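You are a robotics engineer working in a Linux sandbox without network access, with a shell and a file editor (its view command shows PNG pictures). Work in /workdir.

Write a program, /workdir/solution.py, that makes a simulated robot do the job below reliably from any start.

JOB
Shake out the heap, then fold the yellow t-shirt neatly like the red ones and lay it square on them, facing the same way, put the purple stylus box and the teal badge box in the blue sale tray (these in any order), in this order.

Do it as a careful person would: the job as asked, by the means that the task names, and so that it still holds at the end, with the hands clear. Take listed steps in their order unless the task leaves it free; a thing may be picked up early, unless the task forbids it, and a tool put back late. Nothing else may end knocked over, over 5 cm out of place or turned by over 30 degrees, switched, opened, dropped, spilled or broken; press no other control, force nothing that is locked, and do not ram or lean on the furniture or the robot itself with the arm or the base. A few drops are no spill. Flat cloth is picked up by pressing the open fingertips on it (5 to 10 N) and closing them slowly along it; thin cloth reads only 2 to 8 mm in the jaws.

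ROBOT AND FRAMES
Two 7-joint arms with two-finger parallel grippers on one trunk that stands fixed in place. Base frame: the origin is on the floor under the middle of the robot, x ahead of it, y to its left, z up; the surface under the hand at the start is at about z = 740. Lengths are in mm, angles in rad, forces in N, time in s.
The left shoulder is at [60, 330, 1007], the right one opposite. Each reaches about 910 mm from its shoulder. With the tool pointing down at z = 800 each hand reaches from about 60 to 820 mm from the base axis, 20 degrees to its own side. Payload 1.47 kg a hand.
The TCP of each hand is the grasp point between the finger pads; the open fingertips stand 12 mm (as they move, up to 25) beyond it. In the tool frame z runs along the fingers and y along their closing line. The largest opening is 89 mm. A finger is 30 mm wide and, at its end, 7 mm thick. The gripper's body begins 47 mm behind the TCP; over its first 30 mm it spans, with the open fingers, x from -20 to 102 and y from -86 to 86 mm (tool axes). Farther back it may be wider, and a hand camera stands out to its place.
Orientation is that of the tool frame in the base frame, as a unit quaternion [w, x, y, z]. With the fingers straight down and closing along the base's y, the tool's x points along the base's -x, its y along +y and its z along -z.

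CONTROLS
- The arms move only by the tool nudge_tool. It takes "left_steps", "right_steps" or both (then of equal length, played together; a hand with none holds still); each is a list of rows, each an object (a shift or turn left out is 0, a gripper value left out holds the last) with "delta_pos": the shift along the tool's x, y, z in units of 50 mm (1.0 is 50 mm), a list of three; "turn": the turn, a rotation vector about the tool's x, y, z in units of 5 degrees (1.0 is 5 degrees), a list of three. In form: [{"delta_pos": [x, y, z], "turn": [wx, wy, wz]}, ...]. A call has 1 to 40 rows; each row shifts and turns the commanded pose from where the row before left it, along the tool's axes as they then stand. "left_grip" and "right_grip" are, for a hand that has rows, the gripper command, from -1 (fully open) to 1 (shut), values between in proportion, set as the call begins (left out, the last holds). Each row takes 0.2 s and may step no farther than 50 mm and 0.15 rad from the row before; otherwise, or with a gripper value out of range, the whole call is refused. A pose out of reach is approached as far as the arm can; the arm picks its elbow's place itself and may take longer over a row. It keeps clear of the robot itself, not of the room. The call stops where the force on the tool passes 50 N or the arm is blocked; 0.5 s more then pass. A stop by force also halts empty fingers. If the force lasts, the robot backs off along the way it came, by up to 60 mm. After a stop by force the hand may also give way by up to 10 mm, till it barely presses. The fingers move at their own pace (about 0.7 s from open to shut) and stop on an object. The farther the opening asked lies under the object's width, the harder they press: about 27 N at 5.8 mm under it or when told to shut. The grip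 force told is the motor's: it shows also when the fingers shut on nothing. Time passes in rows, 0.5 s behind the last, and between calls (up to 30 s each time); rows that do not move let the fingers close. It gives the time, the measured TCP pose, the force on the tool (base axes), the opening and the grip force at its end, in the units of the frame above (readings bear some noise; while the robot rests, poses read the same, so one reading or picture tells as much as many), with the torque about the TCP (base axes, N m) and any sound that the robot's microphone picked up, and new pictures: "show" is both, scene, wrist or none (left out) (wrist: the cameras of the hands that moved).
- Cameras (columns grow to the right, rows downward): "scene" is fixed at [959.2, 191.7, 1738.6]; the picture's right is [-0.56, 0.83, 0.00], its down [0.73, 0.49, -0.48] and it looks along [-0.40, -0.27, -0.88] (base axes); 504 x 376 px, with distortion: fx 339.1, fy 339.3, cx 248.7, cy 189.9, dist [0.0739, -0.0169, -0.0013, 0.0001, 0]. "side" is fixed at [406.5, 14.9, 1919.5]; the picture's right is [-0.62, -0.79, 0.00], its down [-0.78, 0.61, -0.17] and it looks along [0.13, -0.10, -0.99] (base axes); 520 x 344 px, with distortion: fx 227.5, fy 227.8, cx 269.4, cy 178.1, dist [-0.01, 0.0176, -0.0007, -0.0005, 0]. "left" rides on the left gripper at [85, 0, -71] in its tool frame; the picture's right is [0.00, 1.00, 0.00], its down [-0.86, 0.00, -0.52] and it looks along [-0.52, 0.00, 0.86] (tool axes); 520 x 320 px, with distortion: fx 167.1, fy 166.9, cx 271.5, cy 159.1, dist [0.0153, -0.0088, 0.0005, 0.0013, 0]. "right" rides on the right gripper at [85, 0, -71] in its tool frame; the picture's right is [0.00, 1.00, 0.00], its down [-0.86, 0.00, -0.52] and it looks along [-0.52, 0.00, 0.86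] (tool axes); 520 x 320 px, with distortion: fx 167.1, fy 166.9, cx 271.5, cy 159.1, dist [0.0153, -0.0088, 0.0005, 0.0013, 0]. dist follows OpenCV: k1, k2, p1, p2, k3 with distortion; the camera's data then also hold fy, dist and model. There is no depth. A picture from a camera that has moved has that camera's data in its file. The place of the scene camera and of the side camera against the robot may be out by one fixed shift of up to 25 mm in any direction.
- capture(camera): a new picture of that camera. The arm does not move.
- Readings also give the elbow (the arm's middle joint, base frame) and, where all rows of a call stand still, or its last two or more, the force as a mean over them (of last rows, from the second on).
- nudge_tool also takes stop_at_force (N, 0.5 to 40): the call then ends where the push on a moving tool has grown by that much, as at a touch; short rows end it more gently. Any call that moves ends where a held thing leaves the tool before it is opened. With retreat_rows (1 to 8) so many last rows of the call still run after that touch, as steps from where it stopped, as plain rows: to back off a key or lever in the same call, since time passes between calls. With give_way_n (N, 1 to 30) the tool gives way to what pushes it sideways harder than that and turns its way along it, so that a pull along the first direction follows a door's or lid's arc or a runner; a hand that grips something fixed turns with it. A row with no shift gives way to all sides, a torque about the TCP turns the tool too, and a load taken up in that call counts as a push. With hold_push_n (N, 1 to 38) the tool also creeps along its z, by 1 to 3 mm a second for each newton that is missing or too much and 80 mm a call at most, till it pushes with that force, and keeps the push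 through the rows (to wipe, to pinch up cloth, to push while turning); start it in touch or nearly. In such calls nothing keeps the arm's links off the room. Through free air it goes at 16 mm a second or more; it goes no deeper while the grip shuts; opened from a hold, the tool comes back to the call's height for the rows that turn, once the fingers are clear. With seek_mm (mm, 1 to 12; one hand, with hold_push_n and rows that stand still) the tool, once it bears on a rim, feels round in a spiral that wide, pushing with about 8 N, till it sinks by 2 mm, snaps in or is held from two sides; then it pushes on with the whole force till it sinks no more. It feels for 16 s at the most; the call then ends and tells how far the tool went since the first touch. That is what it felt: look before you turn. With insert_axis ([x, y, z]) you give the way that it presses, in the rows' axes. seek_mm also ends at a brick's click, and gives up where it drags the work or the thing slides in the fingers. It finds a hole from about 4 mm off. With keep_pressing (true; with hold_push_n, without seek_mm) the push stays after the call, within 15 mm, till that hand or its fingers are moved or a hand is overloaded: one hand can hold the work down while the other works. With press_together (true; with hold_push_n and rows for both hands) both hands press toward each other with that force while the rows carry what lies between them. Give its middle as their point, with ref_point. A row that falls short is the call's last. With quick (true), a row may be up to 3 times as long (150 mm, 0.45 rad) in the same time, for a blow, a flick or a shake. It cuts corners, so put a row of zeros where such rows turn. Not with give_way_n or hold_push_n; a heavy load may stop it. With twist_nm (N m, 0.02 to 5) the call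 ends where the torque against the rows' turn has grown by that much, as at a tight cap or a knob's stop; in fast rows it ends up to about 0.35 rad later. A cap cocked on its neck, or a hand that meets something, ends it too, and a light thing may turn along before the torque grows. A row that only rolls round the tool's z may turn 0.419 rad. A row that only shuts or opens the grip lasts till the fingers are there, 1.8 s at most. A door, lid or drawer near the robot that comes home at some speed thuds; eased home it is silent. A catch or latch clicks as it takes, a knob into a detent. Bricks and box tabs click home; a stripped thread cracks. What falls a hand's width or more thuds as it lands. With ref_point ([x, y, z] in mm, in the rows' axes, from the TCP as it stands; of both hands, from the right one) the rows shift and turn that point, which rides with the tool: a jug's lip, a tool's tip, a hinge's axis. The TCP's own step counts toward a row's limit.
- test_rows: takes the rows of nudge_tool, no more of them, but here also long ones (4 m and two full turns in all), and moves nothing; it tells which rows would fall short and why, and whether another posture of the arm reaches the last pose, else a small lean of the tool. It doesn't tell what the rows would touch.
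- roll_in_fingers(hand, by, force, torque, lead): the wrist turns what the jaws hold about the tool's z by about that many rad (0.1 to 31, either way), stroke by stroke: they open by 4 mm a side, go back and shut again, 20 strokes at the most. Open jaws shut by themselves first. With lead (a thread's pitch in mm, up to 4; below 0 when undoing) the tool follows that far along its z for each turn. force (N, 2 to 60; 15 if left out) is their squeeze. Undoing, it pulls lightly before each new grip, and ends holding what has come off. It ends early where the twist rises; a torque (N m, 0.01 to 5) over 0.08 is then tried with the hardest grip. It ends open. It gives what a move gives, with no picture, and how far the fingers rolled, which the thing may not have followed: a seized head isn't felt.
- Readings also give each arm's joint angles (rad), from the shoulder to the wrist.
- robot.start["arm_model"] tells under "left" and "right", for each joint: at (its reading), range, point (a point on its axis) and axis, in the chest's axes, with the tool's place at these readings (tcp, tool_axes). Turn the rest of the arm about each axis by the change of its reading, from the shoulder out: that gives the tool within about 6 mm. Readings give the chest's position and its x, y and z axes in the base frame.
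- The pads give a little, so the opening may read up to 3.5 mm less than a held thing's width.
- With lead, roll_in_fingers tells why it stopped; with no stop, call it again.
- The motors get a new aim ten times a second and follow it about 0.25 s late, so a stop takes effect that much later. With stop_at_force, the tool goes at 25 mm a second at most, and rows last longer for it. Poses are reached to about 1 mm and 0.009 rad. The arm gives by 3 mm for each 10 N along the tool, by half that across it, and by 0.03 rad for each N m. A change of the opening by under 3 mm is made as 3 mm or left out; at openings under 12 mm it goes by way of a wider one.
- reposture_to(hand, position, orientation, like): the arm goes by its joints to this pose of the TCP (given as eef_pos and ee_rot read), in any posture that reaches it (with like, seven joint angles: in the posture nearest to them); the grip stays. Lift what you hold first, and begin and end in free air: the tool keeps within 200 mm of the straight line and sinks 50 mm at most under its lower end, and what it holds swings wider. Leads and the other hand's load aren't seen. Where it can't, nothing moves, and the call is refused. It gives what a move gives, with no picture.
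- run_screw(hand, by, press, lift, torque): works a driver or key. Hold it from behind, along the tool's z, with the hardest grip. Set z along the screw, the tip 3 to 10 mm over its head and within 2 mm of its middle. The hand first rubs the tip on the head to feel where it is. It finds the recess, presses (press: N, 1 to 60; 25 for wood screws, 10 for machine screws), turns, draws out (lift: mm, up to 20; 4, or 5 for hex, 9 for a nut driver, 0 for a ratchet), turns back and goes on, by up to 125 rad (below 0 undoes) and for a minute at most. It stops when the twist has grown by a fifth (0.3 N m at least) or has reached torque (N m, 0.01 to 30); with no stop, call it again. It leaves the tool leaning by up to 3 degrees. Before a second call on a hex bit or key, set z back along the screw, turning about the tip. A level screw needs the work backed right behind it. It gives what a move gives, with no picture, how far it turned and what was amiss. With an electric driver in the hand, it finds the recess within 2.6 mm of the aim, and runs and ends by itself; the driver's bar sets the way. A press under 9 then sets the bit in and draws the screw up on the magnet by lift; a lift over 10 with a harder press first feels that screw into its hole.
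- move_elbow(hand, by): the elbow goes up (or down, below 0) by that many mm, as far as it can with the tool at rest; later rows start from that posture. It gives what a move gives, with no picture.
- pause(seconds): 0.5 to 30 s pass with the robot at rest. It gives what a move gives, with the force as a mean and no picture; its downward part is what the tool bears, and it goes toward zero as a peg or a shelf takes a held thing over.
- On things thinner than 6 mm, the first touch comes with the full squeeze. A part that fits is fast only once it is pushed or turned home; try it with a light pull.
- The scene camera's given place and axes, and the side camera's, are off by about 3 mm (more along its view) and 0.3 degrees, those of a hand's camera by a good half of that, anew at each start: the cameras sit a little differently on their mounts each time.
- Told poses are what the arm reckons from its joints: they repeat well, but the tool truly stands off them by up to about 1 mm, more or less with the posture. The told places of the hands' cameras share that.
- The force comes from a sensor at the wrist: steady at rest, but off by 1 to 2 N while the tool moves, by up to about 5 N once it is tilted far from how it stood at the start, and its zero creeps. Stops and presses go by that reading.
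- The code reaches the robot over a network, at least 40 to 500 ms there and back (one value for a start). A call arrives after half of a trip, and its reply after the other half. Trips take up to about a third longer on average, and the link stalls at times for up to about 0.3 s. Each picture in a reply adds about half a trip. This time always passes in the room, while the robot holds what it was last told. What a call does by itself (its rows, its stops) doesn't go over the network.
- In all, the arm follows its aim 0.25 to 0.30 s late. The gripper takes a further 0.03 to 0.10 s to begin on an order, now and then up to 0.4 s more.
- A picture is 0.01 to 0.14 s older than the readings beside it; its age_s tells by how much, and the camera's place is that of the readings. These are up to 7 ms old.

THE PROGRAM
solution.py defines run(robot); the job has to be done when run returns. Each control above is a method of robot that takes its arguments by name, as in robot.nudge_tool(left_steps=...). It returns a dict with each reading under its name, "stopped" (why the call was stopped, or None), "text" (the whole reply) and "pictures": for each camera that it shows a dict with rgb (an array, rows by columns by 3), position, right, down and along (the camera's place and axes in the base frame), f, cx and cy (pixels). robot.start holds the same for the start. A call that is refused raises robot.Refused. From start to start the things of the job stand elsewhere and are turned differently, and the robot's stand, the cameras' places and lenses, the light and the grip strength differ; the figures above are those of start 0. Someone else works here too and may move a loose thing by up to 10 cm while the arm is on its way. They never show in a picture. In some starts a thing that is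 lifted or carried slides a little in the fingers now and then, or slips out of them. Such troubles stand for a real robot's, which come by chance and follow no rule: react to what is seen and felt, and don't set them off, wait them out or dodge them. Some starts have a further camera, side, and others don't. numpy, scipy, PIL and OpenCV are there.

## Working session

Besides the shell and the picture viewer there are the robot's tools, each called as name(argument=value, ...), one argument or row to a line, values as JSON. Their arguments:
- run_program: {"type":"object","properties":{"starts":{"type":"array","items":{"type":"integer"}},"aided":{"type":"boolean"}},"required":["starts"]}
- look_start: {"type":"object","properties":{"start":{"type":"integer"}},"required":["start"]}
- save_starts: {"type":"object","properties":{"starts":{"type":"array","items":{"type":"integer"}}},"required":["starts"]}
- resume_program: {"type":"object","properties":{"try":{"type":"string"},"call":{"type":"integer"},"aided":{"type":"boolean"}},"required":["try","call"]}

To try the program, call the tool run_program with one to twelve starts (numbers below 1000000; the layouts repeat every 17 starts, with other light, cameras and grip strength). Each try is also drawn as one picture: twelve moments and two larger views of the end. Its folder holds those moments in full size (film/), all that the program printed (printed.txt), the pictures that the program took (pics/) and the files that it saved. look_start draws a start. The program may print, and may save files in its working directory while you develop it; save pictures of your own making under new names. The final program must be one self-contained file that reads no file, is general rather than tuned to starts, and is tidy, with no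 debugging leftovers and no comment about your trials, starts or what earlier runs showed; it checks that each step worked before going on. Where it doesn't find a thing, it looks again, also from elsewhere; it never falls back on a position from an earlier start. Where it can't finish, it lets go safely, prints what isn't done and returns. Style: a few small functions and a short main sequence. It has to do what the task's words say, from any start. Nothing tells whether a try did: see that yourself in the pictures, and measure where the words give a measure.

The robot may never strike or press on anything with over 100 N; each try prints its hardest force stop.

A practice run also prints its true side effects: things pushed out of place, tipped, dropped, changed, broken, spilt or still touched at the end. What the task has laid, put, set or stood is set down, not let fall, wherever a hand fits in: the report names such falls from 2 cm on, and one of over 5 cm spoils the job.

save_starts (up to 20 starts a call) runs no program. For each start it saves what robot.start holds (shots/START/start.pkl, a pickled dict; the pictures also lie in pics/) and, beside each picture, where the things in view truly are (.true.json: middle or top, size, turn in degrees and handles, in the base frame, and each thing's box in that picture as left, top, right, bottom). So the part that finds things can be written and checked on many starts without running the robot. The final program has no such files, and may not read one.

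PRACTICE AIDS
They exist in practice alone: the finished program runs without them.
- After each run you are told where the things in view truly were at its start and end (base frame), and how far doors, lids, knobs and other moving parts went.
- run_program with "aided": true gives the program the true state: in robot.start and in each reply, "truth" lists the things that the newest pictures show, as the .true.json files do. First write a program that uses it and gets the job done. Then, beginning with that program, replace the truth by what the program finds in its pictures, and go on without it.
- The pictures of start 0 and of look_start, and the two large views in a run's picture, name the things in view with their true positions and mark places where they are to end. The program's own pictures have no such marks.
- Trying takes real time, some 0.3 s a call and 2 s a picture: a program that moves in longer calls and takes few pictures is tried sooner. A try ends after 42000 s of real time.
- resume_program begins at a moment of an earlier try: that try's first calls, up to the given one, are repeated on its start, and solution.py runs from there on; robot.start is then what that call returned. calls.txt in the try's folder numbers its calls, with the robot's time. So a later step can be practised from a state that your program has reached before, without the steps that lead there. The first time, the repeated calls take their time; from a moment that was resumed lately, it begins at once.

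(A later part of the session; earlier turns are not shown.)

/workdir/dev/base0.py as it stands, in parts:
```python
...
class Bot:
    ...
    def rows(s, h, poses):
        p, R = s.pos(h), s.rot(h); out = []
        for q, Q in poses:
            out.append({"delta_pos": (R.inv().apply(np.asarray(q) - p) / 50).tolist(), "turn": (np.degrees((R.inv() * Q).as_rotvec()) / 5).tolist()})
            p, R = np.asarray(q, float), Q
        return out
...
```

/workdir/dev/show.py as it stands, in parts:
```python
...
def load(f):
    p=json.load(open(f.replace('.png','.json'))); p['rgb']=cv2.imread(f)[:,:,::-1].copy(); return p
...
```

```bash
cd /workdir; cat sim/run.py; cat > sim/showpol.py <<'E'
import sys,pickle,numpy as np,cv2
tag=sys.argv[1]; rows=[]
for k in sys.argv[2:]:
    ims,looks=pickle.load(open(f'/tmp/pol/{tag}/{k}.pk','rb'))
    ims=[cv2.resize(i,(250,250),interpolation=cv2.INTER_AREA) for i in ims[:8]]
    if ims: rows.append(np.hstack(ims+[np.zeros_like(ims[0])]*(8-len(ims))))
cv2.imwrite('/workdir/view/a.png',np.vstack(rows)[...,::-1])
E
ls /tmp/pol/p1; python3 sim/showpol.py p1 0 1 2 3 5; cat sim/cloth.py | head -230
```

```text
import sys,time,os,glob,pickle; sys.path[:0]=['/workdir/dev','/workdir/sim']; from show import *; from world import *
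def program(extra=''):
    G={}; exec(compile(''.join(open(f).read() for f in sorted(glob.glob('/workdir/src/?_*.py'))),'prog','exec'),G); return G
def make(k,c=None,**kw):
    w=World(k,c,**kw); x=np.load(f'/workdir/sim/heaps/{k%40}.npy'); a=k//40*1.3; x[:,:2]=x[:,:2]@np.array([[np.cos(a),np.sin(a)],[-np.sin(a),np.cos(a)]]); x[:,:2]+=w.T['yellow t-shirt']['centre'][:2]; w.c.set(x)
    w.lane=(w.pile[1]+107+w.tray[1]-85)/2; return w
def held_uv(w): return {h:w.c.uv[g['i']].mean(0).round().tolist()+[np.ptp(w.c.uv[g['i']],axis=0).max().round()] for h,g in w.held.items() if g}
0.pk
0.txt
1.pk
1.txt
10.pk
10.txt
11.pk
11.txt
12.pk
12.txt
13.pk
13.txt
2.pk
2.txt
3.pk
3.txt
4.pk
4.txt
5.pk
5.txt
6.pk
6.txt
7.pk
7.txt
8.pk
8.txt
9.pk
9.txt
import numpy as np, cv2
from jit import Jit
# pattern: u across, v from the hem up
PAT=dict(hem=176,pit=(173,287),cuff0=(226,264),cuff1=(272,362),sh=(137,428),neck=(52,467),back=453,front=415,disc=317)
def mesh(P=PAT):
    NI,NJ,NA,NS=16,13,6,5; ids={}; uv=[]; side=[]; tri=[]
    us=np.r_[np.linspace(-1,-P['neck'][0]/P['sh'][0],6)[:-1],np.linspace(-1,1,7)*P['neck'][0]/P['sh'][0],np.linspace(P['neck'][0]/P['sh'][0],1,6)[1:]]
    def top(i,f):
        u=us[i]*P['sh'][0]; a=abs(u); n=P['neck']
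        if a>=n[0]-1e-6: return np.array([u,np.interp(a,[n[0],P['sh'][0]],[n[1],P['sh'][1]])])
        return np.array([u,n[1]-(n[1]-P['front' if f>0 else 'back'])*(1-(a/n[0])**2)**0.75])
    def vid(i,j,f):
        if 0<=i<=NI:
            seam=(i in(0,NI) and j<=NJ) or (j==NJ+NA and (i<=5 or i>=NI-5))
            u=(2*i/NI-1); b=np.array([u*P['pit'][0],P['pit'][1]])
            p=np.array([u*np.interp(j,[0,NJ],[P['hem'],P['pit'][0]]),b[1]*j/NJ]) if j<=NJ else b+(top(i,f)-b)*(j-NJ)/NA
        else:
            seam=j in(NJ,NJ+NA); s=-1 if i<0 else 1; k=(-i if i<0 else i-NI)/NS; t=(j-NJ)/NA
            a=np.array(P['pit'])*(1-t)+np.array(P['sh'])*t; c=np.array(P['cuff0'])*(1-t)+np.array(P['cuff1'])*t; p=(a+(c-a)*k)*[s,1]
        key=(i,j,0 if seam else f)
        if key not in ids: ids[key]=len(uv); uv.append(p); side.append(key[2])
        return ids[key]
    face=[]
    for f in(1,-1):
        for i in range(-NS,NI+NS):
            for j in range(0 if 0<=i<NI else NJ,NJ+NA):
                a,b,c,d=vid(i,j,f),vid(i+1,j,f),vid(i+1,j+1,f),vid(i,j+1,f)
                T=[(a,b,c),(a,c,d)] if (i+j)%2 else [(a,b,d),(b,c,d)]
                if any(all(side[k]==0 for k in t) for t in T) or (side[T[0][0]]==0 and 0): T=[(a,b,d),(b,c,d)] if (i+j)%2 else [(a,b,c),(a,c,d)]
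                for t in T: tri.append(t if f>0 else t[::-1]); face.append(f)
    key=dict(H0=ids[0,0,0],H1=ids[NI,0,0],S0=ids[-NS,NJ+NA,0],S1=ids[NI+NS,NJ+NA,0],N=ids[NI//2,NJ+NA,-1])
    return np.array(uv),np.array(side),np.array(tri),np.array(face),key
SRC='''
def broad():
    for t in range(NT):
        a=T[3*t]; b=T[3*t+1]; c=T[3*t+2]
        m=(X[a]+X[b]+X[c])*0.33333; TC[t]=m; TV[t]=(V[a]+V[b]+V[c])*0.33333
        p=X[a]-m; q=X[b]-m; r=X[c]-m
        TR[t]=sqrt(max(dot(p,p),max(dot(q,q),dot(r,r))))+h+3.0
    nvt=0
    for i in range(NV):
        x=X[i]
        for t in range(NT):
            d=x-TC[t]; dd=dot(d,d)
            if dd<3600.0:
                u=V[i]-TV[t]; r=TR[t]+sqrt(dot(u,u))*tb
                if dd<r*r and VTOK[i*NT+t]>0:
                    VT[2*nvt]=i; VT[2*nvt+1]=t; nvt+=1
    for e in range(NE):
        a=E[2*e]; b=E[2*e+1]; EC[e]=(X[a]+X[b])*0.5; EV[e]=(V[a]+V[b])*0.5
    nee=0
    for e in range(NE):
        x=EC[e]
        for g in range(e+1,NE):
            d=x-EC[g]; dd=dot(d,d)
            if dd<3000.0:
                u=EV[e]-EV[g]; r=(L[e]+L[g])*0.42+h+2.0+sqrt(dot(u,u))*tb
                if dd<r*r and EEOK[e*NE+g]>0:
                    EE[2*nee]=e; EE[2*nee+1]=g; nee+=1
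def keep(a,b,c,d,w:float,n:float,dist:float):
    u=V[a]*w.x+V[b]*w.y+V[c]*w.z+V[d]*w.w
    if dist<h+0.7+max(-dot(u,n),0.0)*tn*1.5+sqrt(dot(u,u))*tn*0.3:
        s=W[a]*w.x*w.x+W[b]*w.y*w.y+W[c]*w.z*w.z+W[d]*w.w*w.w
        if s>0.05 and nc<190000:
            k=4*nc; CI[k]=a; CI[k+1]=b; CI[k+2]=c; CI[k+3]=d; CW[nc]=w; CN[nc]=n; CS[nc]=1.0/s; nc+=1
def narrow():
    nc=0
    for t in range(NT):
        x=X[T[3*t]]; p=X[T[3*t+1]]-x; q=X[T[3*t+2]]-x; n=cross(p,q); nn=dot(n,n)+0.001
        TN[t]=n/sqrt(nn); TA[t]=cross(q,n)/nn; TB[t]=cross(n,p)/nn
    for k in range(nvt):
        i=VT[2*k]; t=VT[2*k+1]; d=X[i]-X[T[3*t]]
        b1=dot(d,TA[t])
        if b1<-0.08: continue
        b2=dot(d,TB[t])
        if b2<-0.08 or b1+b2>1.08: continue
        n=TN[t]; z=dot(d,n)
        if z<0.0:
            z=-z; n=-n
        if z<14.0: keep(i,T[3*t],T[3*t+1],T[3*t+2],(1.,-1.,0.)+b1*(0.,1.,-1.)+b2*((0.,1.,0.)-w4),n,z)
    for k in range(nee):
        e=2*EE[2*k]; g=2*EE[2*k+1]; a=E[e]; b=E[e+1]; c=E[g]; f=E[g+1]
        p=X[b]-X[a]; q=X[f]-X[c]; d=X[a]-X[c]
        pp=dot(p,p); qq=dot(q,q); pq=dot(p,q); pd=dot(p,d); qd=dot(q,d)
        s=(pq*qd-pd*qq)/(pp*qq-pq*pq+1.0)
        if s<-0.15 or s>1.15: continue
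        s=min(max(s,0.0),1.0); r=(pq*s+qd)/qq
        if r<-0.15 or r>1.15: continue
        r=min(max(r,0.0),1.0); n=d+p*s-q*r; z=sqrt(dot(n,n))+0.00001
        if z<14.0: keep(a,b,c,f,(1.,0.,-1.)+s*(-1.,1.,0.)+r*((0.,0.,1.)-w4),n/z,z)
def edges():
    for e in range(NE):
        a=E[2*e]; b=E[2*e+1]; d=X[b]-X[a]; l=sqrt(dot(d,d))+0.00001; c=l-L[e]
        if c<0.0: c=c*soft
        d=d*(c/(l*(W[a]+W[b]+0.02)))
        X[a]+=d*W[a]; X[b]-=d*W[b]
def sub():
    for i in range(NV):
        XP[i]=X[i]
        if W[i]>0.0:
            v=V[i]; n=VN[i]; z=dot(v,n)
            v=v-(v*damp+n*z*(abs(z)*drag+ndamp)+(0.,0.,9810.))*dt
            X[i]+=v*dt
        else: X[i]+=KV[i]*dt
    for k in range(NB):
        j=4*k; a=BI[j]; b=BI[j+1]; c=BI[j+2]; e=BI[j+3]; w=BW[k]
        d=X[a]*w.x+X[b]*w.y+X[c]*w.z+X[e]*w.w
        u=V[a]*w.x+V[b]*w.y+V[c]*w.z+V[e]*w.w
        d=(d+u*bdamp)*kb
        X[a]-=d*w.x*W[a]; X[b]-=d*w.y*W[b]; X[c]-=d*w.z*W[c]; X[e]-=d*w.w*W[e]
    for k in range(8): edges()
    for k in range(nh):
        e=HE[k]; a=E[2*e]; b=E[2*e+1]; d=X[b]-X[a]; l=sqrt(dot(d,d))+0.00001
        d=d*(max(l-L[e],0.0)/l); F[a]+=d; F[b]-=d
    for k in range(nc):
        j=4*k; a=CI[j]; b=CI[j+1]; c=CI[j+2]; e=CI[j+3]; w=CW[k]; n=CN[k]
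        d=X[a]*w.x+X[b]*w.y+X[c]*w.z+X[e]*w.w
        z=h-dot(d,n)
        if z>0.0:
            u=d-(XP[a]*w.x+XP[b]*w.y+XP[c]*w.z+XP[e]*w.w); r=dot(u,n)
            z=min(z,max(-r,0.0)+0.05)
            u=u-n*r
            d=(n*z-u*min(1.0,muc*z/(sqrt(dot(u,u))+0.000001)))*CS[k]
            X[a]+=d*w.x*W[a]; X[b]+=d*w.y*W[b]; X[c]+=d*w.z*W[c]; X[e]+=d*w.w*W[e]
    for i in range(NV):
        x=X[i]
        if W[i]>0.0 and x.z<60.0:
            for k in range(nbox):
                d=x-min(max(x,LO[k]),HI[k]); l=sqrt(dot(d,d))+0.000001; z=BR[k]-l
                if z>0.0:
                    n=d/l; u=x-XP[i]; u=u-n*dot(u,n)
                    x+=n*z-u*min(1.0,BM[k]*z/(sqrt(dot(u,u))+0.000001))
            X[i]=x
        V[i]=(x-XP[i])/dt
def normals():
    for i in range(NV): VN[i]=(0.,0.,0.)
    for t in range(NT):
        for k in range(3): VN[T[3*t+k]]+=TN[t]*TF[t]
    for i in range(NV): VN[i]=VN[i]/(sqrt(dot(VN[i],VN[i]))+0.001)
def step():
    broad()
    for a in range(4):
        narrow(); normals()
        for b in range(5): sub()
def raster():
    for t in range(rn):
        a=RP[3*t]; b=RP[3*t+1]; c=RP[3*t+2]
        lo=max(min(a,min(b,c)),0.0); hi=min(max(a,max(b,c)),rsize)
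        p=b-a; q=c-a; det=p.x*q.y-p.y*q.x
        if abs(det)<0.0001: continue
        for y in range(int(lo.y),int(hi.y)+1):
            for x in range(int(lo.x),int(hi.x)+1):
                dx=float(x)-a.x; dy=float(y)-a.y
                u=(dx*q.y-dy*q.x)/det; v=(dy*p.x-dx*p.y)/det
                if u>=0.0 and v>=0.0 and u+v<=1.0:
                    z=a.z+u*p.z+v*q.z; k=y*rw+x
                    if z<IMG[k].z: IMG[k]=u*(1.,0.,0.)+v*(0.,1.,0.)+z*(0.,0.,1.)+float(t)*w4
'''
class Cloth:
    DT=0.02
    def __init__(s,kb=0.006,mu=0.6,muc=0.6,drag=0.004,damp=0.3,ndamp=1.0,P=PAT,seam=0.0):
        s.P=P; s.uv,s.side,s.tri,s.face,s.key=mesh(P); uv,tri=s.uv,s.tri; j=s.j=Jit(120<<20); ed={}
        for t,(a,b,c) in enumerate(tri):
            for p,q,r in((a,b,c),(b,c,a),(c,a,b)): ed.setdefault((min(p,q),max(p,q)),[]).append((r,t))
        E=np.array(list(ed)); ef=np.array([np.mean([s.face[t] for _,t in v]) for v in ed.values()]); B=[];BW=[]
        for (a,b),v in ed.items():
            if len(v)==2 and s.face[v[0][1]]==s.face[v[1][1]]:
                c,d=v[0][0],v[1][0]; A=np.vstack([uv[[a,b,c,d]].T,np.ones(4)]); w=np.linalg.svd(A)[2][-1]; B.append((a,b,c,d)); BW.append(w)
            elif len(v)==2 and seam:
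                c,d=v[0][0],v[1][0]; Q=uv[[a,b,c,d]].copy(); t=(Q[1]-Q[0])/np.linalg.norm(Q[1]-Q[0]); n=np.array([-t[1],t[0]]); Q[3]-=2*((Q[3]-Q[0])@n)*n
                w=np.linalg.svd(np.vstack([Q.T,np.ones(4)]))[2][-1]; B.append((a,b,c,d)); BW.append(w*seam**0.5)
        o=np.random.RandomState(0).permutation(len(E)); E=E[o]; ef=ef[o]; s.E=E
        NV,NT,NE,NB=len(uv),len(tri),len(E),len(B); j.K=dict(NV=NV,NT=NT,NE=NE,NB=NB)
        for n,k in dict(F=NV,X=NV,XP=NV,V=NV,KV=NV,VN=NV,W=NV,TC=NT,TV=NT,TR=NT,TN=NT,TA=NT,TB=NT,TF=NT,EC=NE,EV=NE,L=NE,BW=NB,CW=200000,CN=200000,CS=200000,LO=9,HI=9,BR=9,BM=9,RP=30000,IMG=1200*800).items(): j.array(n,k,'f')
        for n,k in dict(HE=NE,T=3*NT,E=2*NE,BI=4*NB,VT=1000000,EE=2000000,CI=800000,VTOK=NV*NT,EEOK=NE*NE).items(): j.array(n,k,'i')
        for n in 'nvt nee nc nbox rn rw nh'.split(): j.var(n,'i')
        for n,v in dict(h=2.8,dt=s.DT/20,tb=s.DT*1.3,tn=s.DT/4,soft=0.008,damp=damp,ndamp=ndamp,drag=drag,kb=kb,bdamp=0.008,muc=muc,w4=(0,0,0,1),rsize=0).items(): j.var(n,'f')[:]=v
        j.T[:]=tri.ravel(); j.E[:]=E.ravel(); j.BI[:]=np.ravel(B); j.BW[:]=BW; j.W[:]=1; j.TF[:]=s.face[:,None]
        s.L=np.linalg.norm(uv[E[:,0]]-uv[E[:,1]],axis=1); j.L[:]=s.L[:,None]
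        d=np.linalg.norm(uv[:,None]-uv[tri].mean(1),axis=2); same=s.side[:,None]*s.face>=0
        j.VTOK[:]=(~(same&(d<32))&~(np.arange(NV)[:,None,None]==tri).any(2)).ravel()
        m=uv[E].mean(1); d=np.linalg.norm(m[:,None]-m,axis=2); sh=(E[:,None,:,None]==E[None,:,None,:]).any((2,3))
        j.EEOK[:]=(~((ef[:,None]*ef>=0)&(d<36))&~sh).ravel()
        j.compile(SRC); s.mu=mu; s.O=np.array([500,0,740.]); s.boxes([]); s.flat()
    def boxes(s,B,xe=240):
        j=s.j; B=[((xe,-3000,0),(3000,3000,740),12,s.mu),((-3000,-3000,0),(xe-70,3000,740),12,s.mu),((-3000,-3000,0),(3000,3000,400),12,s.mu)]+B; j.nbox[0]=len(B)
        for k,(lo,hi,r,mu) in enumerate(B): j.LO[k,:3]=np.array(lo)-s.O+r; j.HI[k,:3]=np.array(hi)-s.O-r; j.BR[k]=r+1.3; j.BM[k]=mu
    @property
    def x(s): return s.j.X[:,:3]+s.O
    def set(s,x): s.j.X[:,:3]=x-s.O; s.j.V[:]=0; s.j.W[:]=1
    def flat(s,c=(520,0),yaw=0,up=1):
        a=np.radians(yaw); v=s.uv[:,1]-230; u=-s.uv[:,0]*up
        s.set(np.stack([c[0]+v*np.cos(a)-u*np.sin(a),c[1]+v*np.sin(a)+u*np.cos(a),743+1.45*s.side*up],1))
    def step(s,idx=None,target=None):
        j=s.j; j.W[:]=1
        if idx is not None and len(idx): j.W[idx]=0; j.KV[idx,:3]=(target-s.x[idx])/s.DT
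        he=np.where(j.W[s.E[:,0],0]!=j.W[s.E[:,1],0])[0]; j.nh[0]=len(he); j.HE[:len(he)]=he; j.F[:]=0
        j.step()
    def speed(s): return np.linalg.norm(s.j.V[:,:3],axis=1)
    def raster(s,P,w,h):
        j=s.j; j.rn[0]=len(P); j.rw[0]=w; j.rsize[0]=(w-1,h-1,1e9,0); j.RP[:3*len(P),:3]=P.reshape(-1,3); j.IMG[:w*h]=(0,0,1e9,-1); j.raster()
        return j.IMG[:w*h].reshape(h,w,4).copy()
    def colour(s,buf,light=(-0.35,0.1,0.93)):
        t=buf[...,3].astype(int); m=(t>=0)&(t<len(s.tri)); t=t[m]; b=buf[m][:,:2]; w=np.c_[1-b.sum(1),b]; T=s.tri[t]; x=s.x
        uv=(s.uv[T]*w[...,None]).sum(1); n=np.cross(x[s.tri[:,1]]-x[s.tri[:,0]],x[s.tri[:,2]]-x[s.tri[:,0]]); n/=np.linalg.norm(n,axis=1)[:,None]+1e-9
        vn=np.zeros_like(x)
        for k in range(3): np.add.at(vn,s.tri[:,k],n*s.face[:,None])
        N=(vn[T]*w[...,None]).sum(1); N/=np.linalg.norm(N,axis=1)[:,None]+1e-9
        col=np.tile(np.array([225,155,30.]),(len(t),1)); r=np.hypot(uv[:,0],uv[:,1]-s.P['disc']); fr=s.face[t]>0
        col[fr&(r<56)]=(92,68,50); col[fr&(r<22)]=(245,70,40); col[np.abs(uv[:,1]-14)<2]*=0.8
        return m,col*(0.45+0.55*np.abs(N@light))[:,None]
    def view(s,kind='top',res=1.5,c=(520,0),half=380):
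        x=s.x; n=int(2*half/res)
        P={'top':np.c_[c[1]+half-x[:,1],c[0]+half-x[:,0],-x[:,2]*res],'side':np.c_[x[:,0]-c[0]+half,720+2*half-x[:,2],x[:,1]],'front':np.c_[c[1]+half-x[:,1],720+2*half-x[:,2],x[:,0]]}[kind]/res
        buf=s.raster(P[s.tri],n,n); im=np.full((n,n,3),150.); m,col=s.colour(buf,{'top':(-0.35,0.1,0.93),'side':(0.3,0.9,0.3),'front':(0.9,0.3,0.3)}[kind]); im[m]=col
        z=np.where(m,-buf[...,2],740 if kind=='top' else -buf[...,2][m].max() if m.any() else 0).astype(np.float32)
        im*=(1-np.clip((cv2.GaussianBlur(z,(0,0),4/res)-z)*0.12,0,0.5))[...,None]
        return im.astype(np.uint8)
    def crossings(s):
        from scipy.spatial import cKDTree
        x=s.x; pr=cKDTree(x[s.E].mean(1)).sparse_distance_matrix(cKDTree(x[s.tri].mean(1)),30,output_type='ndarray'); e=s.E[pr['i']]; t=s.tri[pr['j']]
        ok=~(e[:,:,None]==t[:,None,:]).any((1,2)); e,t=e[ok],t[ok]
        d=x[e[:,1]]-x[e[:,0]]; p=x[t[:,1]]-x[t[:,0]]; q=x[t[:,2]]-x[t[:,0]]; o=x[e[:,0]]-x[t[:,0]]
        h=np.cross(d,q); a=(p*h).sum(1)+1e-12; u=(o*h).sum(1)/a; k=np.cross(o,p); v=(d*k).sum(1)/a; w=(q*k).sum(1)/a
        return int(((u>0)&(v>0)&(u+v<1)&(w>0)&(w<1)).sum())
```

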